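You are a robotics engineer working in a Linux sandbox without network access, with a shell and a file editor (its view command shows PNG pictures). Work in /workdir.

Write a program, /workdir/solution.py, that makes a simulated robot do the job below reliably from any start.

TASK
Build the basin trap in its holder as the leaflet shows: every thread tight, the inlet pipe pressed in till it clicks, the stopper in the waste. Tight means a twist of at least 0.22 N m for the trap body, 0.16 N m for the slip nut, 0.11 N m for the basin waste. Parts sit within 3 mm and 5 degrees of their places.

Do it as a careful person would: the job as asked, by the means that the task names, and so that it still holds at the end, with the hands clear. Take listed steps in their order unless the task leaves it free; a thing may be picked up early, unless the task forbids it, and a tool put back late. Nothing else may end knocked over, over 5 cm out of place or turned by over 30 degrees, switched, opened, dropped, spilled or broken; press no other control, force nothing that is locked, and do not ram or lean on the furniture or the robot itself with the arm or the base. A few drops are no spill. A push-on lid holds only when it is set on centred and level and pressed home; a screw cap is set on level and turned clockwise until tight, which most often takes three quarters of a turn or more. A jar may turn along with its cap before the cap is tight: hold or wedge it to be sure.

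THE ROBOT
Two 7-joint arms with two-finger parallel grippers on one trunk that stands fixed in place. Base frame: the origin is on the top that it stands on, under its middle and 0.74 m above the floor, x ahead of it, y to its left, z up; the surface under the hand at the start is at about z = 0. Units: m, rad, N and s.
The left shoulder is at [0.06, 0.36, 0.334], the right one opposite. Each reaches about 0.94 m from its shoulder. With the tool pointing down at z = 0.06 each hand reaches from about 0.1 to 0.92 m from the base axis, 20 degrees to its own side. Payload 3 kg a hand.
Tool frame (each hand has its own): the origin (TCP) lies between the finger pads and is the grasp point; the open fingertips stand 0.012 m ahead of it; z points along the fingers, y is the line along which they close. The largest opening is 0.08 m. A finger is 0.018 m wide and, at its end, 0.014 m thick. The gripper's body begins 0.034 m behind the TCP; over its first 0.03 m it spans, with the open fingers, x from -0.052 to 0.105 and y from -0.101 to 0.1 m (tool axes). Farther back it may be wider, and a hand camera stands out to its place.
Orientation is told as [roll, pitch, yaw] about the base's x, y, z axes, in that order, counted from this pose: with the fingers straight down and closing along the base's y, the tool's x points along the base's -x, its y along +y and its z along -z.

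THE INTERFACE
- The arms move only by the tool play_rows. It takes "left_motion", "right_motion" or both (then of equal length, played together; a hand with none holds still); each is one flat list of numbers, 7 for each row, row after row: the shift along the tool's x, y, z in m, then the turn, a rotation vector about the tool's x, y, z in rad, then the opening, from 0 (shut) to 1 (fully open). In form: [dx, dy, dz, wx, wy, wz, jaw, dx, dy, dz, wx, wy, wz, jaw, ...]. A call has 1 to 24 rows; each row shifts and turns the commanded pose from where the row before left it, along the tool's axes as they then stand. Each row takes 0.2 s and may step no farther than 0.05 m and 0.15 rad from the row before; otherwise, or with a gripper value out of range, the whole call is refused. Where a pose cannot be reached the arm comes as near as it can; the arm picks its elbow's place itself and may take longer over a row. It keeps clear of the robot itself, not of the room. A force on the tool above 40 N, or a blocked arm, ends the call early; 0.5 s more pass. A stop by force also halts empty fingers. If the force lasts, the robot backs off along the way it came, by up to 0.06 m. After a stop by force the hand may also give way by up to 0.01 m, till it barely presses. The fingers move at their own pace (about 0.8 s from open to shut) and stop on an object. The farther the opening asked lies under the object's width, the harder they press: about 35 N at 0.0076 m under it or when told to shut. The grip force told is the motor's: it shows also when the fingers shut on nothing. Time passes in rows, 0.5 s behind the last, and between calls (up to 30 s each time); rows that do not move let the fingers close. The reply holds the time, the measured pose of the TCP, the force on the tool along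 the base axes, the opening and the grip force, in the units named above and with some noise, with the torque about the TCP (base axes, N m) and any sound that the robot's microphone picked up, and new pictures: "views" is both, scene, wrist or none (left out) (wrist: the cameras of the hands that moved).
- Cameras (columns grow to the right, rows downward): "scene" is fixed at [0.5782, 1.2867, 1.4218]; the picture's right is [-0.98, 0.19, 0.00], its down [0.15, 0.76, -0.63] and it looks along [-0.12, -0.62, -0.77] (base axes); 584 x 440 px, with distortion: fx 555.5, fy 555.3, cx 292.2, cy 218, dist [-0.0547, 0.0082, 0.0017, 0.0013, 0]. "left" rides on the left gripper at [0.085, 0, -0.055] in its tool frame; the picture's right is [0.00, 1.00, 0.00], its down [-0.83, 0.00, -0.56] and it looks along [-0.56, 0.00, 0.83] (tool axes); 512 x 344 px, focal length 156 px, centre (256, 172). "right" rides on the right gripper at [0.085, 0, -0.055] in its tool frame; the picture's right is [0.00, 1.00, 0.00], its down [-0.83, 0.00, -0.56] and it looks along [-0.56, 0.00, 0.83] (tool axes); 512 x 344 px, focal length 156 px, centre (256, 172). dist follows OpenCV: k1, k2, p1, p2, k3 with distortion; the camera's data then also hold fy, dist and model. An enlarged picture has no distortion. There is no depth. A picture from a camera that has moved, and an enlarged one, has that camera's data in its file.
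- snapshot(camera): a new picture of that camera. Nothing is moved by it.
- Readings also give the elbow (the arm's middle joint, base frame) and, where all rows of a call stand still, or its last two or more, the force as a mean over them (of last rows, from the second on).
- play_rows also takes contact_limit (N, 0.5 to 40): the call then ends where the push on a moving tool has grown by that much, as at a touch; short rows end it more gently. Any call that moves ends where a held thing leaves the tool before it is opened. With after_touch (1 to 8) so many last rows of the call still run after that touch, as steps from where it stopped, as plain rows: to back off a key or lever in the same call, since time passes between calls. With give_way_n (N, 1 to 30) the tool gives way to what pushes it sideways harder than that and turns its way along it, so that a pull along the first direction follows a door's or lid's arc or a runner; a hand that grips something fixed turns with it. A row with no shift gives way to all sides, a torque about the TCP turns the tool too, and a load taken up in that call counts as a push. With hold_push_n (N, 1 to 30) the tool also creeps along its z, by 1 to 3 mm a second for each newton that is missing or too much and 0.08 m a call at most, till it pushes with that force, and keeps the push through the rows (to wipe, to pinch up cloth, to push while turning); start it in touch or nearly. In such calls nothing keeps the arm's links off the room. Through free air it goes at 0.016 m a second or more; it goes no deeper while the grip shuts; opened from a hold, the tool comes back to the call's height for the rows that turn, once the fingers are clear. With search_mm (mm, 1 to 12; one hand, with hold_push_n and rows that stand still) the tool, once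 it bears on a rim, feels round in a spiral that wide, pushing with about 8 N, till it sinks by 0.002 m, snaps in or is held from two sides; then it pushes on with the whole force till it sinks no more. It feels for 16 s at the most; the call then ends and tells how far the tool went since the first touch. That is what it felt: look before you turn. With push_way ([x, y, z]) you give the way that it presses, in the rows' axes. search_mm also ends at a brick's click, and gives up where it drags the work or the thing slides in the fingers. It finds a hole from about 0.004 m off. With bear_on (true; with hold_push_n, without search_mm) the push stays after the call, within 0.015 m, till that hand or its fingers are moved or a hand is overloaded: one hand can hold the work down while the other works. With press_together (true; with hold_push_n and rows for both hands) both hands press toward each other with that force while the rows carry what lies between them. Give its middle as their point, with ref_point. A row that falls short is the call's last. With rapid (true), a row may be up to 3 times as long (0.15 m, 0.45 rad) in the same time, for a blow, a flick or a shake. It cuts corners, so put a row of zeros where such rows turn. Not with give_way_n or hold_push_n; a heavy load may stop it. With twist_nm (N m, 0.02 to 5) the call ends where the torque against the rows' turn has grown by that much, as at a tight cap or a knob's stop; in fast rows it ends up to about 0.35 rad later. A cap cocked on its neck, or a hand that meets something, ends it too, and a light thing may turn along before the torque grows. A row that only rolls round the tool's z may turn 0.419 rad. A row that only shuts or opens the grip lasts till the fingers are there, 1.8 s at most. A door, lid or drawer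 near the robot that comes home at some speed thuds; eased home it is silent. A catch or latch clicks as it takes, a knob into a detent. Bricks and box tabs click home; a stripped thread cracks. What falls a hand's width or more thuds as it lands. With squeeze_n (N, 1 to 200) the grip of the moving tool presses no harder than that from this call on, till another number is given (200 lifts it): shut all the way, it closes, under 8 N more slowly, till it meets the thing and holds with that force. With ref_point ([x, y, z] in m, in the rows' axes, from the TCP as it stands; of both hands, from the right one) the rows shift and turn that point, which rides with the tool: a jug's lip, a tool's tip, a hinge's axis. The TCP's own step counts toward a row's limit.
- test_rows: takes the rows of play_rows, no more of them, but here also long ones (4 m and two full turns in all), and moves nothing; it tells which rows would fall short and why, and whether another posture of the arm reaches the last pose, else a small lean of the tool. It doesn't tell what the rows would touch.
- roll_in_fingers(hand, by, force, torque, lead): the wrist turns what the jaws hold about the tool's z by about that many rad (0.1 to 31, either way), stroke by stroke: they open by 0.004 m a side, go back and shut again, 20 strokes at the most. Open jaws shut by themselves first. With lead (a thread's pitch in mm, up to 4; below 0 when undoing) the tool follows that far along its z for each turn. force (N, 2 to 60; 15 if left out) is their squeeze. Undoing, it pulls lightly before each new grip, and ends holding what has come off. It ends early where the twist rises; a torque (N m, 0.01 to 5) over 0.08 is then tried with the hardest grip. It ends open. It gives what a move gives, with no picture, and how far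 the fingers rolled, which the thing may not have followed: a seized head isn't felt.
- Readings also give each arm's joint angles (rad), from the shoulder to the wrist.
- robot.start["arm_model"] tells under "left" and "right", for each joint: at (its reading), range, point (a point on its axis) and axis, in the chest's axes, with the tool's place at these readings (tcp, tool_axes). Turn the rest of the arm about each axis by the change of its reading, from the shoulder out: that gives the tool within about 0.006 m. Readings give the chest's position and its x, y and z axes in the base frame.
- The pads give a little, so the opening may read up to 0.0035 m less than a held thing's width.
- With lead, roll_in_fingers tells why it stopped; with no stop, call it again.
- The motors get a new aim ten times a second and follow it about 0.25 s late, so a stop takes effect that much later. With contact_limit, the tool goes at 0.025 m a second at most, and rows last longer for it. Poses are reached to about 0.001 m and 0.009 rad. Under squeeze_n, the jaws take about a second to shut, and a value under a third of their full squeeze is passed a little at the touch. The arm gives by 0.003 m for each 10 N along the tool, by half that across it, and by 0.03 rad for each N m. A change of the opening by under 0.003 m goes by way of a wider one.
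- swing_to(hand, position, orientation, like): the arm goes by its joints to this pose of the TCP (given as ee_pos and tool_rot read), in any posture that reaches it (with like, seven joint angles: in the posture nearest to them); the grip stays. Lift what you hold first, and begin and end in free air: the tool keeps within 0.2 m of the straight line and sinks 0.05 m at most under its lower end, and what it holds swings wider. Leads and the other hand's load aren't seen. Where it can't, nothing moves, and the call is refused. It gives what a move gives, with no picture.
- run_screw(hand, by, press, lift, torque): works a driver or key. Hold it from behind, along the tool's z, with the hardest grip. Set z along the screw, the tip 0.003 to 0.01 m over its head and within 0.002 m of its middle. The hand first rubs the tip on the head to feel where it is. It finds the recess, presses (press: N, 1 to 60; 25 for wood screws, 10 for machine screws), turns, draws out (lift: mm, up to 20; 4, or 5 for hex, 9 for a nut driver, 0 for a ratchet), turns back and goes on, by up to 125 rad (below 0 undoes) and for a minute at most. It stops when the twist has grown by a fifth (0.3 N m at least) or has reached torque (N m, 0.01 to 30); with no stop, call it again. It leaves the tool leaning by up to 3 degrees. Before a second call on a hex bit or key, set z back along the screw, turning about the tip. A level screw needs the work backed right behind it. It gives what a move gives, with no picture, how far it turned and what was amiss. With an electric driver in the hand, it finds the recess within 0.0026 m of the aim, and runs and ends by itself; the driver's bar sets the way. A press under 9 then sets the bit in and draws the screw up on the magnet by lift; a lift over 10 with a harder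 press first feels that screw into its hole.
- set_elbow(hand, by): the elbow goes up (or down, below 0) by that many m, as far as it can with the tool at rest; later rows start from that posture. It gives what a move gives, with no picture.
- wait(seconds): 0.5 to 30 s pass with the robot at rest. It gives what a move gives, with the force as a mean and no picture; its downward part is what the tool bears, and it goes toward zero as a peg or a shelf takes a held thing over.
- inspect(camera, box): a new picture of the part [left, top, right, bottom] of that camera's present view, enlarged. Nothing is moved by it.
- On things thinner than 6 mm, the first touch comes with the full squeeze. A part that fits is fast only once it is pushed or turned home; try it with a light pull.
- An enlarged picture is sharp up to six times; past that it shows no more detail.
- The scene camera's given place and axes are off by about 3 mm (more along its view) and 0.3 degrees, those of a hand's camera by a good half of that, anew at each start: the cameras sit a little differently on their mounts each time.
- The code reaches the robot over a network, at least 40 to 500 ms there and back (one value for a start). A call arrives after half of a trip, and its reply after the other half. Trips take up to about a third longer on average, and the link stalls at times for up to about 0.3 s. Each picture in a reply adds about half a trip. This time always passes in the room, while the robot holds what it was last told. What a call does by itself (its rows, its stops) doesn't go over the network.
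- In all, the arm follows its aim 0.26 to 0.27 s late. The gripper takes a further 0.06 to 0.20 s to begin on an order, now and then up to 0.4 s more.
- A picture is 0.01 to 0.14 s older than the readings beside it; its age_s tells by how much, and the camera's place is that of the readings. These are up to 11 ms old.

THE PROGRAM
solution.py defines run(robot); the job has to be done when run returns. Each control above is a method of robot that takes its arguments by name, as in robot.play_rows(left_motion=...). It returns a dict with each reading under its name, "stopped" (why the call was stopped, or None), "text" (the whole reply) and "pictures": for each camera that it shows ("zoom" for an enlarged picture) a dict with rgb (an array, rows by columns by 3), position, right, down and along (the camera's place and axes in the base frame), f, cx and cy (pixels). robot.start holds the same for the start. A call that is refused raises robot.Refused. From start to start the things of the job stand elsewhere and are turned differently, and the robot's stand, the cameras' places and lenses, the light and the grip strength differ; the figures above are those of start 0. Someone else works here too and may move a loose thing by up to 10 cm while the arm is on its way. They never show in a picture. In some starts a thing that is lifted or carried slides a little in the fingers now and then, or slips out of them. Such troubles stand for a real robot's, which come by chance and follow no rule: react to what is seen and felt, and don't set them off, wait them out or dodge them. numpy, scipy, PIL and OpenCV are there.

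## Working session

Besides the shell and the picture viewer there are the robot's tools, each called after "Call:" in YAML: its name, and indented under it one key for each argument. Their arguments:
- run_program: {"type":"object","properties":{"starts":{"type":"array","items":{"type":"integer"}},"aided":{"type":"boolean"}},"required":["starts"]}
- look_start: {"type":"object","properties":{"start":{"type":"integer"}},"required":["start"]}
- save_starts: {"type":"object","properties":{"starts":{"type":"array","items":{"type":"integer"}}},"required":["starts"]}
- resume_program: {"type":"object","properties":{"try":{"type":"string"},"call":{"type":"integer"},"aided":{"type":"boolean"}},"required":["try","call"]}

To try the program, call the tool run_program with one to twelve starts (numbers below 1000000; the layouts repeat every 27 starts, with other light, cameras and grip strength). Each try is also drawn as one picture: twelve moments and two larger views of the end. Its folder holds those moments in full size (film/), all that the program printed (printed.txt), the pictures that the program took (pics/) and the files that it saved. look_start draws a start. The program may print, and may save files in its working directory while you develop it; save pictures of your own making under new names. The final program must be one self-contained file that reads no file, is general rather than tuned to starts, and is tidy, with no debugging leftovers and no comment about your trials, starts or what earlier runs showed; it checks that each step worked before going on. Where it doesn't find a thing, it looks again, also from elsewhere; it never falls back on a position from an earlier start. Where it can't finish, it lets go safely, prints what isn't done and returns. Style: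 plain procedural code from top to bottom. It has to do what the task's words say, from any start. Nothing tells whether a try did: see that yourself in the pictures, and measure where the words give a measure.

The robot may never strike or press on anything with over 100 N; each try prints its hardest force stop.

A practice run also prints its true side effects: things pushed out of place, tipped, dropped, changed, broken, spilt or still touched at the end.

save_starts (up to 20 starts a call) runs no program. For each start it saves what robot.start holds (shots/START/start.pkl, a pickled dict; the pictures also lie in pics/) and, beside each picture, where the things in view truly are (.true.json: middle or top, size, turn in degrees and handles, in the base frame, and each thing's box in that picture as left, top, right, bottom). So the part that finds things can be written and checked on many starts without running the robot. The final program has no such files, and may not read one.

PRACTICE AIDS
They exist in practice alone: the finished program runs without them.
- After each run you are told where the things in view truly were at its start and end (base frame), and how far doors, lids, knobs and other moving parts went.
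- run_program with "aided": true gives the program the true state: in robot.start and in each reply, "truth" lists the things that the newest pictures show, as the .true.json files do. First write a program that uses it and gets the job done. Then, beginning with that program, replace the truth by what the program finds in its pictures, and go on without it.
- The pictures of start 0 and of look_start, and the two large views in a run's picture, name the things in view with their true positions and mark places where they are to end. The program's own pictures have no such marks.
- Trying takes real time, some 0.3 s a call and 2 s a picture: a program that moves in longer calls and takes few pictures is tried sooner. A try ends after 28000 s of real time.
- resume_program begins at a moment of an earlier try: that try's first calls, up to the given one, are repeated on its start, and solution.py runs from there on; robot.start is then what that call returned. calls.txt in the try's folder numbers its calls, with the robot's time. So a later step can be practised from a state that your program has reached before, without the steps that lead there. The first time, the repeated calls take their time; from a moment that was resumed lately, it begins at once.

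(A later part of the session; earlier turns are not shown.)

```bash
cd /workdir; cat src/60_look.py; cat src/10_parts.py
```

```text
# ---------------------------------------------------------------- looking round

SURVEY_POSES = {'left': ([0.42, 0.42, 0.45], -np.pi / 2), 'right': ([0.36, -0.16, 0.45], np.pi / 2)}
SURVEY_BOXES = ([86, 0, 266, 121], [246, 0, 426, 121], [86, 105, 266, 226], [246, 105, 426, 226])
LOOKOUTS = np.array([(x, y, 0) for x in (0.25, 0.55) for y in (-0.15, 0.15, 0.45)])


def wide_chart(hand):
    return table_map([snapshot(hand)] + [enlarge(hand, box) for box in SURVEY_BOXES])


def find_furniture(charts):
    """Find the leaflet, the holder, the table's edges and the board; tells whether the first two are plain to see."""
    S['solids']['leaflet'], leaflet_score = find_leaflet(charts)
    for chart in charts:
        mask_solids(chart)
    S['holder'], holder_score = find_slab(charts, 'pale', HOLDER_PLATE)
    if leaflet_score < 0.2 or holder_score < 0.5:
        return False
    S['table'] = find_table(charts)
    S['solids']['wall'] = -S['table'][:1]
    for chart in charts:
        mask_solids(chart)
    find_board(charts)
    return True


def find_board(charts):
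    board, score = find_slab(charts, 'wood', BOARD)
    if score > 0.3:
        S['board'] = board


def survey():
    """Raise both hands and find everything on the table from there; look again from the side if need be."""
    call('play_rows', **{hand + '_motion': [0, 0, (pose(hand)[0][2] - 0.44) / 6, 0, 0, 0, 1] * 6 for hand in HANDS})
    charts = []
    for aside in ([0, 0, 0], [0.08, -0.1, 0]):
        for hand, (place, yaw) in SURVEY_POSES.items():
            glide(hand, np.add(place, aside), tool_axes(yaw), stride=0.045)
        charts += [wide_chart(hand) for hand in HANDS]
        if find_furniture(charts):
            break
    else:
        raise Trouble('the holder or the leaflet is not to be seen')
    find_parts(charts, list(STEPS))
    for name in STEPS:
        if name not in S['things']:
            search(name, charts=charts)


def chart_over(spot):
    """A chart of the table round a spot, in a list that is empty if no hand can get above it."""
    for offset in [0 * UP, *(0.1 * heading(YAWS[::6]))]:
        plans = [plan for hand in HANDS
                 for plan in plan_column(hand, spot * [1, 1, 0] + offset + 0.33 * UP, 0, tool_axes(YAWS[::2]), 0.08)]
        if plans:
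            break
    else:
        return []
    for plan in plans:
        plan['cost'] += 0.3 * (plan['hand'] != S['hand']) + S['random'].uniform(0, 0.3)
    plan = cheapest(plans, 'a place to look from')
    go_to_start(plan)
    hand, around = plan['hand'], spot * [1, 1, 0] + 0.16 * heading(YAWS)
    chart = table_map([snapshot(hand), close_up(hand, around)])
    mask_solids(chart)
    return [chart]


def find_fallen(chart, name):
    """Look closely, from where the chart was just made, at each patch that may be the part in any pose."""
    hand, part, best = chart['views'][0]['hand'], PARTS[name], GOOD_FIT
    for middle in stray_patches(chart, name):
        view = close_up(hand, middle + (np.hypot(part['radius'], part['height'] / 2) + 0.03) * heading(YAWS))
        foot, axes, quality = fit_fallen(view, name, middle, 0.02)
        if quality > best:
            S['things'][name], best = dict(foot=foot, axes=axes), quality
            S['fallen'].add(name)
            if name == 'trap body':
                best_turn([view], name, outlet_lines, np.pi)
        if best > SURE_FIT:
            return


def search(name, near=None, charts=()):
    """Look for a part from above: twice round where it was last known, then all over the table."""
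    charts = list(charts)
    spots = list(LOOKOUTS) if near is None else [near, near, *sorted(LOOKOUTS, key=lambda s: np.linalg.norm(s - near))]
    for spot in spots:
        for chart in chart_over(spot):
            charts = charts[-3:] + [chart]
            if name in SEALS:
                find_board(charts)
            if name in S['fallen']:
                find_fallen(chart, name)
            if name not in S['things']:
                find_parts(charts, [name])
            if name not in S['things'] and name not in S['fallen']:
                find_fallen(chart, name)
        if name in S['things']:
            return


def calibrate(hand):
    """Learn from three views of the holder how the hand's camera sits, and where this arm finds the socket."""
    middle, views = np.append(S['holder'][:2], 0), []
    for height in (0.062, 0.1, 0.15):
        plans = plan_column(hand, middle + height * UP, 0.01, tool_axes(YAWS), FULL_OPENING)
        for _ in range(3):
            if plans:
                plan = nearest_plan(plans, 'the holder')
                go_to_start(plan)
                views.append(close_up(hand, middle + 0.065 * heading(YAWS)))
                plans = [one for one in plans if one['axes'][:, 1] @ plan['axes'][:, 1] < 0.3]
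        if len(views) >= 3:
            foot, axes, error, quality = fit(views, 'holder', middle, turned(S['holder'][2] * UP),
                                             [0.004, 0.004, 0, 0, 0, 0.03, 0] + [0.003] * 3 + [0.004] * 3,
                                             (24, 16, 10, 6, 4, 3, 3))
            if quality > GOOD_FIT:
                S['holder'], S['mount error'][hand] = np.append(foot[:2], bearing(axes[:, 0])), error
                S['socket'][hand] = foot
                return
    raise Trouble('the %s camera cannot measure the holder' % hand)


def measure_on_table(hand, name):
    """Measure a part from just above it; tells whether it is there."""
    thing, fallen = S['things'][name], name in S['fallen']
    view = close_up(hand, cage(name, thing['foot'], thing['axes'], 0.03 if name == 'trap body' or fallen else 0.012))
    foot, axes = seek([view], name, thing['foot'], thing['axes'], (0.01, 0.01, 0))[0], thing['axes']
    if fallen:
        foot, axes, quality = fit_fallen(view, name, foot + axes[:, 2] * PARTS[name]['height'] / 2, 0.02,
                                         [(foot, axes), (thing['foot'], axes)])
        thing.update(foot=foot, axes=axes)
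        if stands_level(name):
            foot, axes = np.append(foot[:2], rest_height(name, foot[None])), turned(bearing(axes[:, 0]) * UP)
    if stands_level(name):
        thing['foot'], thing['axes'], _, quality = fit([view], name, foot, axes, STANDING)
    if name == 'trap body' and quality > GOOD_FIT:
        best_turn([view], name, outlet_lines, np.pi)
    return quality > GOOD_FIT


def held_pose(hand):
    """The held part, with its pose brought up to date."""
    (tcp, tool), thing = pose(hand), S['things'][S['held']]
    thing['foot'], thing['axes'] = tcp + tool @ S['hold'][0], tool @ S['hold'][1]
    return thing


def measure_hold(hand, view):
    """Measure how the held part sits in the fingers; if it is not where it was, see where it has slid to."""
    name, thing, (tcp, tool) = S['held'], held_pose(hand), pose(hand)
    pivot = thing['foot'] + thing['axes'][:, 2] * PARTS[name]['height'] / 2 if name in SEALS else tcp
    swings = [turned(lean * tool[:, 1]) for lean in sorted(0.07 * np.arange(-6, 7), key=abs)]
    guesses = [(pivot + swing @ (thing['foot'] - pivot), swing @ thing['axes']) for swing in swings]
    spread = [0.0006, 0.0015, 0.002, 0.015, 0.03, 0, 0.02 if name in SOFT_SEALS else 0.007]
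    best = fit_or_seek(view, name, guesses, (0.001, 0.001, 0.012), spread, (pivot, tool), tilt_cost=1.0)
    if best[3] > GOOD_FIT - 0.1:
        thing['foot'], thing['axes'] = best[:2]
        if name == 'trap cup':
            best_turn([view], name, hex_lines, np.pi / 6)
        if name == 'trap body':
            best_turn([view], name, outlet_lines, 0.3)
        S['hold'] = tool.T @ (thing['foot'] - tcp), tool.T @ thing['axes']


def measure_mouth(hand, view):
    """The middle of the trap's top, and whether the view shows enough of the topmost part to bear it out."""
    if not S['built']:
        return S['socket'][hand] + trap_top() * UP, True
    name = max(S['built'], key=lambda one: STEPS[one]['seat'] + PARTS[one]['height'])
    thing = S['things'][name]
    foot, axes, _, quality = fit_or_seek(view, name, [(thing['foot'], thing['axes'])], (0.003, 0.003, 0),
                                         [0.0015, 0.0015, 0.0005, 0.01, 0.01, 0, 0.007])
    seen = quality > GOOD_FIT - 0.1 and len(seen_lines(view, name, foot, axes)[0]) > 70
    if seen:
        thing['foot'], thing['axes'] = np.append(foot[:2], STEPS[name]['seat']), axes
    return np.append((thing['foot'] + thing['axes'][:, 2] * PARTS[name]['height'])[:2], trap_top()), seen


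def measure_on_trap(hand, name):
    """How far above its seat a part stands on the trap, on its highest side; None if it is not to be seen there."""
    thing, seat = S['things'][name], STEPS[name]['seat']
    axes, foot = turned(bearing(thing['axes'][:, 0]) * UP), np.append(thing['foot'][:2], seat + 0.003)
    view = close_up(hand, cage(name, foot, axes, 0.03 if name == 'trap body' else 0.012))
    guesses = [(seek([view], name, foot, axes, (0.002, 0.002, 0.007))[0], axes), (foot + 0.009 * UP, axes)]
    guesses += [(foot + 0.003 * UP, turned(tilt * way) @ axes) for tilt in (0.15, 0.3) for way in heading(YAWS[::3])]
    foot, axes, _, quality = fit_or_seek(view, name, guesses, (0.005, 0.005, 0.006),
                                         [0.001, 0.001, 0.002, 0.03, 0.03, 0, 0.004])
    if quality < GOOD_FIT - 0.1:
        return None
    thing['foot'], thing['axes'] = np.append(foot[:2], max(foot[2], seat)), axes
    if name == 'trap body':
        best_turn([view], name, outlet_lines, np.pi)
    return foot[2] - seat + PARTS[name]['radius'] * np.hypot(*axes[:2, 2])


def ring_high_side(hand, name, rim, doubt):
    """Look at a ring on the trap: None if it is down beyond the doubt, else the way to its high side and its tilt.

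    It may hang on its rim, or be hooked steeply on the top of the trap.
    A neck seal that is part of the way down its pipe counts as down, for the slip nut takes it along.
    """
    seat, top = (np.append(rim[:2], height) for height in (STEPS[name]['seat'], trap_top()))
    view = close_up(hand, np.vstack([cage(name, foot, np.eye(3), 0.008) for foot in (seat, top + 0.006 * UP)]))
    colour, inner, outer = likeness(view, name), PARTS[name]['outline'][:, 0].min(), PARTS[name]['radius']
    down = best_ring(view, name, colour, [
        (seat + aside + height * UP, 0, 0) for aside in [0 * UP, *(0.001 * heading(YAWS[::4]))]
        for height in ((0, 0.002, 0.005) if name == 'neck seal' else (0,))])[0]
    hanging, (_, angle, tilt) = best_ring(view, name, colour, [
        (rim + (RIMS[name][1] - radius * np.cos(tilt)) * heading(angle) - radius * np.sin(tilt) * UP, angle, tilt)
        for angle in YAWS for tilt in (0.05, 0.2, 0.32, 0.45) for radius in (inner, outer)])
    if max(down, hanging) < 0.6:
        hooked, steep = best_ring(view, name, colour, [
            (top + outer * (height * UP - aside * heading(angle)), angle, tilt) for angle in YAWS
            for tilt in np.arange(0.1, 1.4, 0.12) for aside in np.arange(0, 0.8, 0.15)
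            for height in np.arange(-0.45, 0.4, 0.15)])
        if hooked > max(down + 0.15, hanging + 0.15, 0.55):
            hanging, (_, angle, tilt) = hooked, steep
    if max(down, hanging) < 0.45:
        raise Missing('the %s is not on the trap' % name)
    return None if down > hanging + doubt else (heading(angle), tilt)
# ---------------------------------------------------------------- the things of the job

def shape(colour, outline, rims):
    """A turned part: its section as (radius, height) in mm, and which corners of it show as sharp circles.

    From the section follow the tilt at which the part tips over, and the tilts at which it can lie on the table.
    """
    outline = np.array(outline, float) / 1000
    hull = outline[cv2.convexHull(np.float32(outline), returnPoints=False)[:, 0]]
    sides = [side for side in np.roll(hull, -1, 0) - hull if side[1] > 0.012]
    return dict(colour=colour, outline=outline, rims=outline[rims], hull=hull, radius=outline[:, 0].max(),
                height=outline[:, 1].max(), tipping=np.arctan2(outline[1, 0], outline[:, 1].mean()),
                lying=[np.arctan2(rise, out) for out, rise in sides])


def foot_height(name, axes):
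    """How high the middle of a part's foot is when the part rests on the table with these axes."""
    radii, heights = PARTS[name]['hull'].T
    return (radii * np.hypot(*axes[:2, 2]) - heights * axes[2, 2]).max()


PARTS = {
    'trap cup': shape('pale', [(0, 0), (22.5, 0), (22.5, 14), (28.95, 14.2), (29.1, 40.3), (24, 40.3), (25, 52),
                               (21, 52), (20.3, 51), (20.3, 14), (0, 14)], [3, 4, 6, 7]),
    'hair catcher': shape('teal', [(0, 0), (19.85, 0), (20, 52), (17.7, 52), (17.5, 2), (0, 2)], [1, 2, 3]),
    'cup seal': shape('black', [(26.2, 0), (28.85, 0), (29.1, 4), (25.75, 4)], [0, 1, 2, 3]),
    'trap body': shape('pale', [(25, 0), (29.55, 0), (29.5, 12), (26, 12), (26, 60), (24, 62), (18.5, 62), (19, 74),
                                (16.7, 74), (16.3, 60), (22, 60)], [1, 7, 8]),
    'dip pipe': shape('pale', [(13.5, 0), (15.75, 0), (16, 90), (19.4, 90), (19.4, 91.85), (16, 92), (16.05, 110),
                               (13.5, 110)], [1, 4, 6, 7]),
    'neck seal': shape('red', [(17.3, 0), (19.25, 0), (19.55, 6), (16.5, 6)], [0, 1, 2, 3]),
    'slip nut': shape('pale', [(20, 0), (24.7, 0), (24.7, 22.3), (23, 24), (16.65, 24), (16.8, 20.3), (20, 20.3)],
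                      [1, 2, 4, 5]),
    'inlet pipe': shape('pale', [(10.4, 0), (12.55, 0), (13, 15), (16, 15), (16, 32), (25.1, 32.5), (25.1, 48),
                                 (22.15, 48), (21.2, 47), (21.2, 35), (10.45, 35)], [1, 5, 6, 7, 10]),
    'waste washer': shape('blue', [(14.6, 0), (20.05, 0), (20.35, 4), (14.1, 4)], [0, 1, 2, 3]),
    'basin waste': shape('chrome', [(17, 0), (20.15, 0), (20.5, 29), (29.25, 29.1), (29.3, 35.9), (28, 37), (18, 37),
                                    (17, 36)], [1, 3, 4, 6]),
    'waste stopper': shape('black', [(0, 0), (16.5, 0), (16.5, 8), (21.15, 8.3), (21.15, 10.6), (20, 12.4), (7, 12.5),
                                     (7, 26.2), (5, 28.5), (0, 28.5)], [3, 5, 8]),
}
SEALS = ('cup seal', 'neck seal', 'waste washer')
SOFT_SEALS, SQUASHED = SEALS[:2], 0.465
# The rim on which a ring may hang: its height and radius, where a finger presses and how far it wipes outward.
RIMS = {'cup seal': (0.062, 0.024, 0.031, 0.007), 'neck seal': (0.1496, 0.0145, 0.014, 0.007),
        'waste washer': (0.1826, 0.023, 0.027, -0.007)}
# How far from the length of the board the fingers may close on a seal without meeting the rib under it.
ASLANT = {'cup seal': 0.72, 'neck seal': 0.5, 'waste washer': 0.95}
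HEX_FOOT = 0.0222
# The outlet of the trap body: its height, and its pipe and its ring as (from, to, radius) along the body's x.
OUTLET_HEIGHT, OUTLET = 0.0373, np.array([(0.026, 0.0442, 0.0157), (0.0442, 0.056, 0.0194)])
HOLDER_PLATE = (0.0602, 0.05, 0.0095)
HOLDER_HEXAGONS, HOLDER_TOP = (0.0237, 0.0342), 0.02245
BOARD, RIB_TOP = (0.11, 0.038, 0.01), 0.018
LEAFLET_WIDTH, LEAFLET_DEPTH, LEAFLET_HEIGHT, LEAFLET_LEAN = 0.42, 0.195, 0.265, 0.125

TABLE_COLOUR = np.array([52., 73., 97.])
THREAD_PITCH, TURN_TO_TIGHT = 0.0024, np.radians(734)
# Where the second hand holds the inlet pipe, and how far the first can turn the waste above it at a time.
STEADY_HEIGHT, STROKE = 0.155, 1.1


def step(grip, width, squeeze, seat, run=0.0, twist=0.0):
    """A step of the leaflet; lengths are given in mm.

    The part is gripped at a height over its foot, where the fingers read the width.
    Its foot ends at the seat's height; a threaded part is set on higher by its run and turned to the twist (N m).
    """
    return dict(grip=grip / 1000, width=width / 1000, squeeze=squeeze, seat=seat / 1000, rest=(seat + run) / 1000,
                twist=twist)


STEPS = {
    'trap cup': step(36, 56.5, 30, 10),
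    'hair catcher': step(52, 39.1, 20, 23.9),
    'cup seal': step(10.5, 26.6, 10, 50),
    'trap body': step(76, 39, 30, 54, run=4.8, twist=0.31),
    'dip pipe': step(106, 31.5, 25, 39.6),
    'neck seal': step(10.5, 18.2, 10, 131.6),
    'slip nut': step(15, 49.4, 25, 118.1, run=6.3, twist=0.23),
    'inlet pipe': step(40, 49.4, 30, 134.6),
    'waste washer': step(11, 40, 10, 169.5),
    'basin waste': step(36, 57.1, 30, 173, run=5.8, twist=0.2),
    'waste stopper': step(27, 13, 25, 202),
}
```

```bash
cd /workdir; sed -n 150,260p runs/052_start1019/log.txt | cut -c1-200; python3 vw.py 052_start1019 18,19,20,21,22,23,24,25,26 3 1.0
```

```text
   on_trap trap cup None
PRINT Trying again: the trap cup is not on the trap
104 t=168.2 play_rows r  x2 d=[0. 0. 0.] w=0.00 jaw=0.080 -> [0.3483 0.1487 0.103 ] op=0.0798 F=[-0.6, -0.2, 0.4]   
105 t=169.2 play_rows r  x1 d=[ 0.4  0.  -1.3] w=0.00 jaw=0.080 -> [0.3482 0.1488 0.1042] op=0.0798 F=[-0.6, 0.0, -0.2]   
106 t=171.1 swing_to r   -> [0.3463 0.1492 0.3298] op=0.0798 F=[0.9, 0.0, 0.8]   
107 t=172.3 wait r {'seconds': 0.5}  -> [0.3461 0.1494 0.3296] op=0.0798 F=[0.5, 0.3, 0.6]   
108 t=-1.0 snapshot r   pic#27   
109 t=-1.0 inspect r {'box': [142, 15, 367, 167]}  pic#28   
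110 t=-1.0 inspect r {'box': [239, 169, 324, 226]}  pic#29   
   fallen trap cup q=0.17 mid [0.405  0.4037 0.0307] axis [ 0.93 -0.37  0.04] TRUE {'centre': [0.35, 0.149, 0.043], 'size': [0.058, 0.058, 0.052], 'yaw': 115.0, 'tilt': 104, 'foot_top_z': [-0.002, 0.0
111 t=-1.0 inspect r {'box': [341, 56, 450, 128]}  pic#30   
   fallen trap cup q=0.27 mid [0.0649 0.2871 0.0309] axis [-0.24 -0.89  0.39] TRUE {'centre': [0.35, 0.149, 0.043], 'size': [0.058, 0.058, 0.052], 'yaw': 115.0, 'tilt': 104, 'foot_top_z': [-0.002, 0.0
112 t=-1.0 inspect r {'box': [235, 149, 320, 207]}  pic#31   
   fallen trap cup q=0.17 mid [0.3873 0.3441 0.0294] axis [ 0.42  0.91 -0.  ] TRUE {'centre': [0.35, 0.149, 0.043], 'size': [0.058, 0.058, 0.052], 'yaw': 115.0, 'tilt': 104, 'foot_top_z': [-0.002, 0.0
113 t=-1.0 inspect r {'box': [252, 162, 338, 219]}  pic#32   
   fallen trap cup q=0.14 mid [0.3777 0.3935 0.0436] axis [0.63 0.61 0.49] TRUE {'centre': [0.35, 0.149, 0.043], 'size': [0.058, 0.058, 0.052], 'yaw': 115.0, 'tilt': 104, 'foot_top_z': [-0.002, 0.089]
   NOT found trap cup [ 0.35   0.149 -0.002]
114 t=184.5 swing_to r   -> [0.3466 0.1491 0.3295] op=0.0798 F=[-0.4, 0.2, 0.3]   
115 t=185.8 wait r {'seconds': 0.5}  -> [0.3466 0.1491 0.3295] op=0.0798 F=[-0.2, 0.1, 0.1]   
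116 t=-1.0 snapshot r   pic#33   
117 t=-1.0 inspect r {'box': [142, 15, 368, 167]}  pic#34   
118 t=-1.0 inspect r {'box': [286, 148, 372, 205]}  pic#35   
   fallen trap cup q=0.15 mid [0.3882 0.4194 0.0317] axis [ 0.22 -0.9   0.37] TRUE {'centre': [0.35, 0.149, 0.043], 'size': [0.058, 0.058, 0.052], 'yaw': 115.0, 'tilt': 104, 'foot_top_z': [-0.002, 0.0
119 t=-1.0 inspect r {'box': [263, 141, 348, 198]}  pic#36   
   fallen trap cup q=0.13 mid [0.3938 0.3615 0.0321] axis [0.19 0.9  0.4 ] TRUE {'centre': [0.35, 0.149, 0.043], 'size': [0.058, 0.058, 0.052], 'yaw': 115.0, 'tilt': 104, 'foot_top_z': [-0.002, 0.089]
120 t=-1.0 inspect r {'box': [315, 0, 490, 118]}  pic#37   
   fallen trap cup q=0.19 mid [0.0727 0.2953 0.0312] axis [-0.65 -0.63  0.42] TRUE {'centre': [0.35, 0.149, 0.043], 'size': [0.058, 0.058, 0.052], 'yaw': 115.0, 'tilt': 104, 'foot_top_z': [-0.002, 0.0
121 t=-1.0 inspect r {'box': [244, 120, 329, 177]}  pic#38   
   fallen trap cup q=0.10 mid [0.3695 0.285  0.0291] axis [ 0.02  0.04 -1.  ] TRUE {'centre': [0.35, 0.149, 0.043], 'size': [0.058, 0.058, 0.052], 'yaw': 115.0, 'tilt': 104, 'foot_top_z': [-0.002, 0.0
   NOT found trap cup [ 0.35   0.149 -0.002]
122 t=198.7 swing_to r   -> [0.2983 0.1517 0.3311] op=0.0798 F=[-0.4, -0.4, -0.3]   
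123 t=201.4 swing_to r   -> [0.2493 0.1499 0.3303] op=0.0798 F=[-0.1, 0.0, -0.5]   
124 t=202.6 wait r {'seconds': 0.5}  -> [0.2495 0.1499 0.3302] op=0.0798 F=[0.6, -0.9, -0.6]   
125 t=-1.0 snapshot r   pic#39   
126 t=-1.0 inspect r {'box': [143, 17, 367, 167]}  pic#40   
127 t=-1.0 inspect r {'box': [169, 145, 254, 203]}  pic#41   
   fallen trap cup q=0.33 mid [0.0631 0.2906 0.0291] axis [-1.    0.07  0.02] TRUE {'centre': [0.35, 0.149, 0.043], 'size': [0.058, 0.058, 0.052], 'yaw': 115.0, 'tilt': 104, 'foot_top_z': [-0.002, 0.0
128 t=-1.0 inspect r {'box': [355, 145, 441, 202]}  pic#42   
   fallen trap cup q=0.19 mid [ 0.0623 -0.2713  0.0326] axis [ 0.88 -0.22  0.43] TRUE {'centre': [0.35, 0.149, 0.043], 'size': [0.058, 0.058, 0.052], 'yaw': 115.0, 'tilt': 104, 'foot_top_z': [-0.002, 
129 t=-1.0 inspect r {'box': [341, 174, 426, 231]}  pic#43   
   fallen trap cup q=0.22 mid [-0.0232 -0.281   0.0305] axis [-0.24 -0.97  0.03] TRUE {'centre': [0.35, 0.149, 0.043], 'size': [0.058, 0.058, 0.052], 'yaw': 115.0, 'tilt': 104, 'foot_top_z': [-0.002, 
130 t=-1.0 inspect r {'box': [22, 0, 172, 100]}  pic#44   
   fallen trap cup q=0.17 mid [0.3873 0.4117 0.0363] axis [0.62 0.67 0.41] TRUE {'centre': [0.35, 0.149, 0.043], 'size': [0.058, 0.058, 0.052], 'yaw': 115.0, 'tilt': 104, 'foot_top_z': [-0.002, 0.089]
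   NOT found trap cup [ 0.35   0.149 -0.002]
131 t=211.7 swing_to l   -> [0.5541 0.5128 0.3456] op=0.0802 F=[-1.0, -0.8, -0.7]   
132 t=213.0 wait r {'seconds': 0.5}  -> [0.2495 0.1498 0.3303] op=0.0798 F=[-0.1, 0.3, 0.0]   
133 t=214.7 swing_to r   -> [0.3988 0.1751 0.34  ] op=0.0798 F=[0.6, 0.7, 0.7]   
134 t=216.3 swing_to r   -> [0.551  0.1498 0.3297] op=0.0798 F=[-1.3, 0.3, 0.3]   
135 t=217.6 wait r {'seconds': 0.5}  -> [0.5502 0.1503 0.33  ] op=0.0798 F=[0.2, -0.1, -0.1]   
136 t=-1.0 snapshot r   pic#45   
137 t=-1.0 inspect r {'box': [142, 15, 367, 167]}  pic#46   
138 t=-1.0 inspect r {'box': [210, 160, 295, 218]}  pic#47   
   fallen trap cup q=0.20 mid [0.3726 0.2692 0.0321] axis [-0.04 -1.    0.  ] TRUE {'centre': [0.35, 0.149, 0.043], 'size': [0.058, 0.058, 0.052], 'yaw': 115.0, 'tilt': 104, 'foot_top_z': [-0.002, 0.0
139 t=-1.0 inspect r {'box': [185, 152, 270, 209]}  pic#48   
   fallen trap cup q=0.17 mid [0.4005 0.3162 0.0471] axis [ 0.89 -0.19  0.42] TRUE {'centre': [0.35, 0.149, 0.043], 'size': [0.058, 0.058, 0.052], 'yaw': 115.0, 'tilt': 104, 'foot_top_z': [-0.002, 0.0
140 t=-1.0 inspect r {'box': [155, 163, 241, 220]}  pic#49   
   fallen trap cup q=0.15 mid [0.4183 0.405  0.0307] axis [-0.    0.94  0.34] TRUE {'centre': [0.35, 0.149, 0.043], 'size': [0.058, 0.058, 0.052], 'yaw': 115.0, 'tilt': 104, 'foot_top_z': [-0.002, 0.0
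141 t=-1.0 inspect r {'box': [187, 170, 273, 228]}  pic#50   
   fallen trap cup q=0.11 mid [0.3751 0.3678 0.0323] axis [0.86 0.51 0.01] TRUE {'centre': [0.35, 0.149, 0.043], 'size': [0.058, 0.058, 0.052], 'yaw': 115.0, 'tilt': 104, 'foot_top_z': [-0.002, 0.089]
   NOT found trap cup [ 0.35   0.149 -0.002]
142 t=229.8 swing_to r   -> [0.4551 0.0591 0.3979] op=0.0798 F=[-0.7, -0.3, 0.0]   
143 t=231.7 swing_to r   -> [ 0.3476 -0.0486  0.3983] op=0.0798 F=[-0.5, -0.4, 0.0]   
144 t=233.4 swing_to r   -> [ 0.2499 -0.15    0.3299] op=0.0798 F=[-0.8, 0.4, -0.8]   
145 t=234.7 wait r {'seconds': 0.5}  -> [ 0.2499 -0.1499  0.3298] op=0.0798 F=[1.2, -0.2, -0.4]   
146 t=-1.0 snapshot r   pic#51   
147 t=-1.0 inspect r {'box': [142, 15, 367, 167]}  pic#52   
148 t=-1.0 inspect r {'box': [0, 3, 139, 97]}  pic#53   
   fallen trap cup q=0.15 mid [0.362  0.2347 0.0415] axis [ 0.15 -0.15  0.98] TRUE {'centre': [0.35, 0.149, 0.043], 'size': [0.058, 0.058, 0.052], 'yaw': 115.0, 'tilt': 104, 'foot_top_z': [-0.002, 0.0
149 t=-1.0 inspect r {'box': [0, 0, 143, 96]}  pic#54   
   fallen trap cup q=0.18 mid [0.3586 0.2939 0.0316] axis [-0.9   0.26  0.34] TRUE {'centre': [0.35, 0.149, 0.043], 'size': [0.058, 0.058, 0.052], 'yaw': 115.0, 'tilt': 104, 'foot_top_z': [-0.002, 0.0
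150 t=-1.0 inspect r {'box': [255, 144, 340, 202]}  pic#55   
   fallen trap cup q=0.32 mid [ 0.0622 -0.2897  0.029 ] axis [-0.02  1.   -0.01] TRUE {'centre': [0.35, 0.149, 0.043], 'size': [0.058, 0.058, 0.052], 'yaw': 115.0, 'tilt': 104, 'foot_top_z': [-0.002, 
151 t=-1.0 inspect r {'box': [69, 146, 154, 203]}  pic#56   
   fallen trap cup q=0.17 mid [0.0577 0.2745 0.032 ] axis [-0.45 -0.8   0.39] TRUE {'centre': [0.35, 0.149, 0.043], 'size': [0.058, 0.058, 0.052], 'yaw': 115.0, 'tilt': 104, 'foot_top_z': [-0.002, 0.0
   NOT found trap cup [ 0.35   0.149 -0.002]
152 t=244.1 swing_to r   -> [ 0.3227 -0.2606  0.4532] op=0.0798 F=[0.3, 0.3, 1.2]   
153 t=246.1 swing_to r   -> [ 0.2983 -0.3846  0.5704] op=0.0798 F=[0.7, 0.1, -0.5]   
154 t=247.3 wait r {'seconds': 0.5}  -> [ 0.2985 -0.3845  0.5702] op=0.0798 F=[0.5, -0.1, 0.2]   
155 t=249.3 swing_to l   -> [0.3818 0.4901 0.3857] op=0.0802 F=[-0.5, 0.1, 0.3]   
156 t=251.4 swing_to l   -> [0.2494 0.4503 0.3302] op=0.0802 F=[0.2, -0.9, -0.6]   
157 t=252.6 wait r {'seconds': 0.5}  -> [ 0.2985 -0.3844  0.5702] op=0.0798 F=[0.6, -0.1, -0.2]   
158 t=-1.0 snapshot l   pic#57   
159 t=-1.0 inspect l {'box': [143, 15, 368, 166]}  pic#58   
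160 t=-1.0 inspect l {'box': [302, 164, 387, 221]}  pic#59   
   fallen trap cup q=0.24 mid [0.3499 0.1191 0.0324] axis [-0.89 -0.19  0.42] TRUE {'centre': [0.35, 0.149, 0.043], 'size': [0.058, 0.058, 0.052], 'yaw': 115.0, 'tilt': 104, 'foot_top_z': [-0.002, 0.0
161 t=-1.0 inspect l {'box': [253, 233, 339, 290]}  pic#60   
   fallen trap cup q=0.11 mid [ 0.0594 -0.2451  0.0333] axis [0.47 0.76 0.44] TRUE {'centre': [0.35, 0.149, 0.043], 'size': [0.058, 0.058, 0.052], 'yaw': 115.0, 'tilt': 104, 'foot_top_z': [-0.002, 0.0
162 t=-1.0 inspect l {'box': [157, 117, 243, 174]}  pic#61   
   fallen trap cup q=0.22 mid [0.0671 0.4236 0.0317] axis [0.03 0.91 0.41] TRUE {'centre': [0.35, 0.149, 0.043], 'size': [0.058, 0.058, 0.052], 'yaw': 115.0, 'tilt': 104, 'foot_top_z': [-0.002, 0.089]
163 t=-1.0 inspect l {'box': [281, 124, 366, 182]}  pic#62   
   fallen trap cup q=0.11 mid [0.3299 0.2464 0.0426] axis [ 0.85 -0.52 -0.02] TRUE {'centre': [0.35, 0.149, 0.043], 'size': [0.058, 0.058, 0.052], 'yaw': 115.0, 'tilt': 104, 'foot_top_z': [-0.002, 0.0
   NOT found trap cup [ 0.35   0.149 -0.002]
164 t=262.5 swing_to r   -> [ 0.3901 -0.21    0.4955] op=0.0798 F=[0.1, 0.2, 0.2]   
165 t=264.5 swing_to r   -> [ 0.5501 -0.1504  0.3294] op=0.0798 F=[0.5, 0.6, -0.2]   
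166 t=265.9 wait r {'seconds': 0.5}  -> [ 0.55   -0.1501  0.33  ] op=0.0798 F=[-0.7, -0.3, 0.3]   
167 t=-1.0 snapshot r   pic#63   
168 t=-1.0 inspect r {'box': [142, 15, 367, 167]}  pic#64   
169 t=-1.0 inspect r {'box': [426, 168, 511, 225]}  pic#65   
   fallen trap cup q=0.32 mid [0.8245 0.5458 0.0291] axis [ 0.87 -0.49  0.01] TRUE {'centre': [0.35, 0.149, 0.043], 'size': [0.058, 0.058, 0.052], 'yaw': 115.0, 'tilt': 104, 'foot_top_z': [-0.002, 0.0
170 t=-1.0 inspect r {'box': [395, 181, 480, 238]}  pic#66   
   fallen trap cup q=0.17 mid [0.8548 0.4864 0.0287] axis [-0.87  0.49 -0.  ] TRUE {'centre': [0.35, 0.149, 0.043], 'size': [0.058, 0.058, 0.052], 'yaw': 115.0, 'tilt': 104, 'foot_top_z': [-0.002, 0.0
171 t=-1.0 inspect r {'box': [342, 0, 512, 113]}  pic#67   
   fallen trap cup q=0.19 mid [0.3927 0.2553 0.0347] axis [-0.87  0.25  0.42] TRUE {'centre': [0.35, 0.149, 0.043], 'size': [0.058, 0.058, 0.052], 'yaw': 115.0, 'tilt': 104, 'foot_top_z': [-0.002, 0.0
172 t=-1.0 inspect r {'box': [365, 194, 450, 251]}  pic#68   
   fallen trap cup q=0.10 mid [0.9363 0.4225 0.0312] axis [-0.79  0.45  0.41] TRUE {'centre': [0.35, 0.149, 0.043], 'size': [0.058, 0.058, 0.052], 'yaw': 115.0, 'tilt': 104, 'foot_top_z': [-0.002, 0.0
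   NOT found trap cup [ 0.35   0.149 -0.002]
173 t=275.0 swing_to l   -> [0.3818 0.4682 0.374 ] op=0.0802 F=[-0.1, -0.3, -0.7]   
174 t=277.8 swing_to l   -> [0.5502 0.4496 0.3304] op=0.0802 F=[0.0, 0.2, 0.0]   
175 t=279.1 wait r {'seconds': 0.5}  -> [ 0.5501 -0.1501  0.3299] op=0.0798 F=[0.4, -0.5, 0.6]   
176 t=-1.0 snapshot l   pic#69   
177 t=-1.0 inspect l {'box': [144, 16, 367, 167]}  pic#70   Traceback (most recent call last):
  File "/workdir/vw.py", line 34, in <module>
    v=select(D,n); im=draw(v,[],float(sys.argv[4]) if len(sys.argv)>4 else 1.0); cv2.putText(im,str(n),(4,16),0,.5,(255,255,0),1); ims.append(im)
                      ~~~~^^^^^^^^^^^^^^^^^^^^^^^^^^^^^^^^^^^^^^^^^^^^^^^^^^^^^
  File "/workdir/vw.py", line 13, in draw
    im=cv2.resize(np.clip(v['rgb']*1.2,0,255).astype(np.uint8),None,fx=scale,fy=scale,interpolation=cv2.INTER_CUBIC)
                          ~^^^^^^^
TypeError: 'NoneType' object is not subscriptable
```

View /workdir/tmp/a.png

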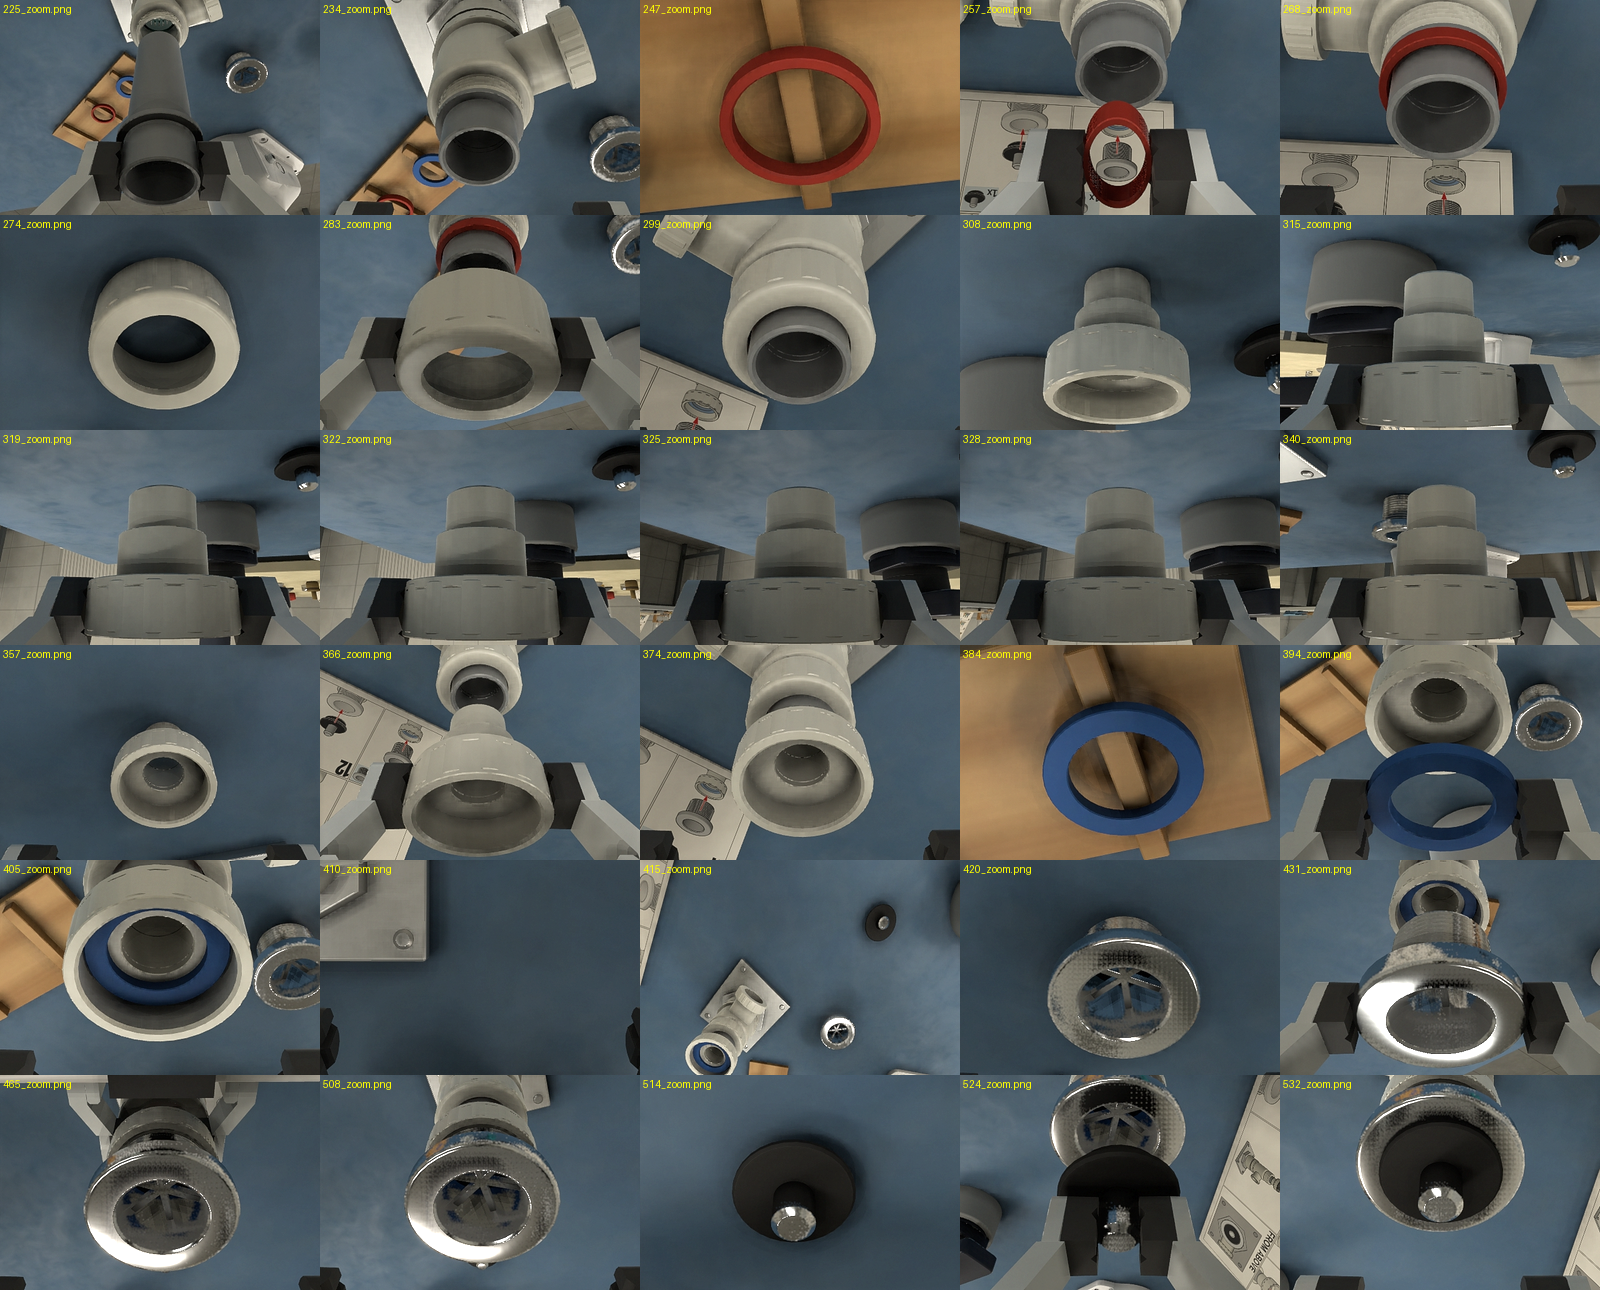

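```bash
cd /workdir; cat vw.py; cat contact.py; ls runs/052_start1019 runs/052_start1019/pics | head -80; python3 contact.py 052_start1019 14 30
```

```text
# usage: vw.py run out call[,call..] ; draws the close-ups with the model lines as known after the fit
import sys,pickle,glob
exec(''.join(open(f).read() for f in sorted(glob.glob('/workdir/src/*.py'))))
np.set_printoptions(suppress=True,precision=4,linewidth=200)
def load(run):
    D=pickle.load(open(glob.glob(f'/workdir/runs/{run}*/views.pkl')[0],'rb')); return D
def select(D,n):
    for k,v,st in D['views']:
        if k==n:
            S.clear(); S.update(pickle.loads(pickle.dumps(st))); S['arm']=D['arm']; S['lens']=D['lens']; S['now']=v['readings']
            return dict(v,rgb=v['rgb'].astype(np.float32))
def draw(v,items,scale=1.25):
    im=cv2.resize(np.clip(v['rgb']*1.2,0,255).astype(np.uint8),None,fx=scale,fy=scale,interpolation=cv2.INTER_CUBIC)
    for (name,foot,axes),col in zip(items,[(255,255,0),(255,0,255),(0,255,255),(0,255,0)]):
        local,_=seen_lines(v,name,foot,axes)
        for p in (project(v,foot+local@axes.T)+.5)*scale-.5: cv2.circle(im,tuple(np.int32(np.round(p))),0,col,1)
    return im
def sheet(ims,out,cols=2):
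    h=max(i.shape[0] for i in ims); w=max(i.shape[1] for i in ims); ims=[np.pad(i,((0,h-i.shape[0]),(0,w-i.shape[1]),(0,0))) for i in ims]
    while len(ims)%cols: ims.append(0*ims[0])
    cv2.imwrite(out,np.vstack([np.hstack(ims[i:i+cols]) for i in range(0,len(ims),cols)])[...,::-1])
def state(path):
    S.clear(); S.update(pickle.load(open(glob.glob('/workdir/runs/'+path)[0],'rb')))
def gaps(hand,q,opening,load=()):
    m,r=robot_balls(hand,q,opening,load); m=m[0]; o=other_hand(hand); tm,tr=robot_balls(o,joints(o),.08); out=[]
    for tag,a,ar,off,b,br in (('stand',m[9:],r[9:],9,STAND_BALLS[:,:3],STAND_BALLS[:,3]),('self',m[19:],r[19:],19,m[:9],r[:9]),('other',m,r,0,tm[0],tr)):
        d=np.linalg.norm(a[:,None]-b[None],axis=-1)-ar[:,None]-br; i,j=np.unravel_index(d.argmin(),d.shape); out.append(f'{tag} {d.min():.3f} ball{i+off}{a[i].round(3)} vs{j}{b[j].round(3)}')
    return ' | '.join(out)
if __name__=='__main__':
    D=load(sys.argv[1])
    if len(sys.argv)==2: print([k for k,_,_ in D['views']]); sys.exit()
    ims=[]
    for n in map(int,sys.argv[2].split(',')):
        v=select(D,n); im=draw(v,[],float(sys.argv[4]) if len(sys.argv)>4 else 1.0); cv2.putText(im,str(n),(4,16),0,.5,(255,255,0),1); ims.append(im)
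    sheet(ims,'/workdir/tmp/a.png',int(sys.argv[3]) if len(sys.argv)>3 else 3)
import sys,glob
from PIL import Image, ImageDraw
run,a,b=sys.argv[1],int(sys.argv[2]),int(sys.argv[3])
fs=sorted(glob.glob(f'runs/{run}/pics/*zoom.png'),key=lambda f:int(f.split('/')[-1].split('_')[0]))
fs=fs[a:b or None]
W=Image.new('RGB',(5*320,((len(fs)+4)//5)*215))
for i,f in enumerate(fs):
    im=Image.open(f).convert('RGB').resize((320,215),Image.LANCZOS).point(lambda v:min(255,v*1.3))
    ImageDraw.Draw(im).text((3,3),f.split('/')[-1],fill='yellow'); W.paste(im,((i%5)*320,(i//5)*215))
W.save('tmp/a.png')
runs/052_start1019:
calls.txt
film
film.png
log.txt
pics
printed.txt
solution.py
state_182_secure_trap_cup.pkl
state_267_secure_trap_cup.pkl
state_354_secure_trap_cup.pkl
state_439_secure_trap_cup.pkl
state_45_build_in_trap_cup.pkl
state_55_put_on_trap_cup.pkl
state_60_secure_trap_cup.pkl
state_72_put_on_trap_cup.pkl
state_87_put_on_trap_cup.pkl
state_99_secure_trap_cup.pkl
views.pkl

runs/052_start1019/pics:
000_left.json
000_left.png
000_right.json
000_right.png
000_scene.json
000_scene.png
005_left.json
005_left.png
006_zoom.json
006_zoom.png
007_zoom.json
007_zoom.png
008_zoom.json
008_zoom.png
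009_zoom.json
009_zoom.png
011_right.json
011_right.png
012_zoom.json
012_zoom.png
013_zoom.json
013_zoom.png
014_zoom.json
014_zoom.png
015_zoom.json
015_zoom.png
025_zoom.json
025_zoom.png
029_zoom.json
029_zoom.png
035_zoom.json
035_zoom.png
046_zoom.json
046_zoom.png
050_zoom.json
050_zoom.png
056_zoom.json
056_zoom.png
062_zoom.json
062_zoom.png
070_zoom.json
070_zoom.png
077_zoom.json
077_zoom.png
082_zoom.json
082_zoom.png
091_zoom.json
091_zoom.png
094_zoom.json
094_zoom.png
109_zoom.json
109_zoom.png
113_zoom.json
113_zoom.png
124_zoom.json
124_zoom.png
127_zoom.json
127_zoom.png
132_right.json
```

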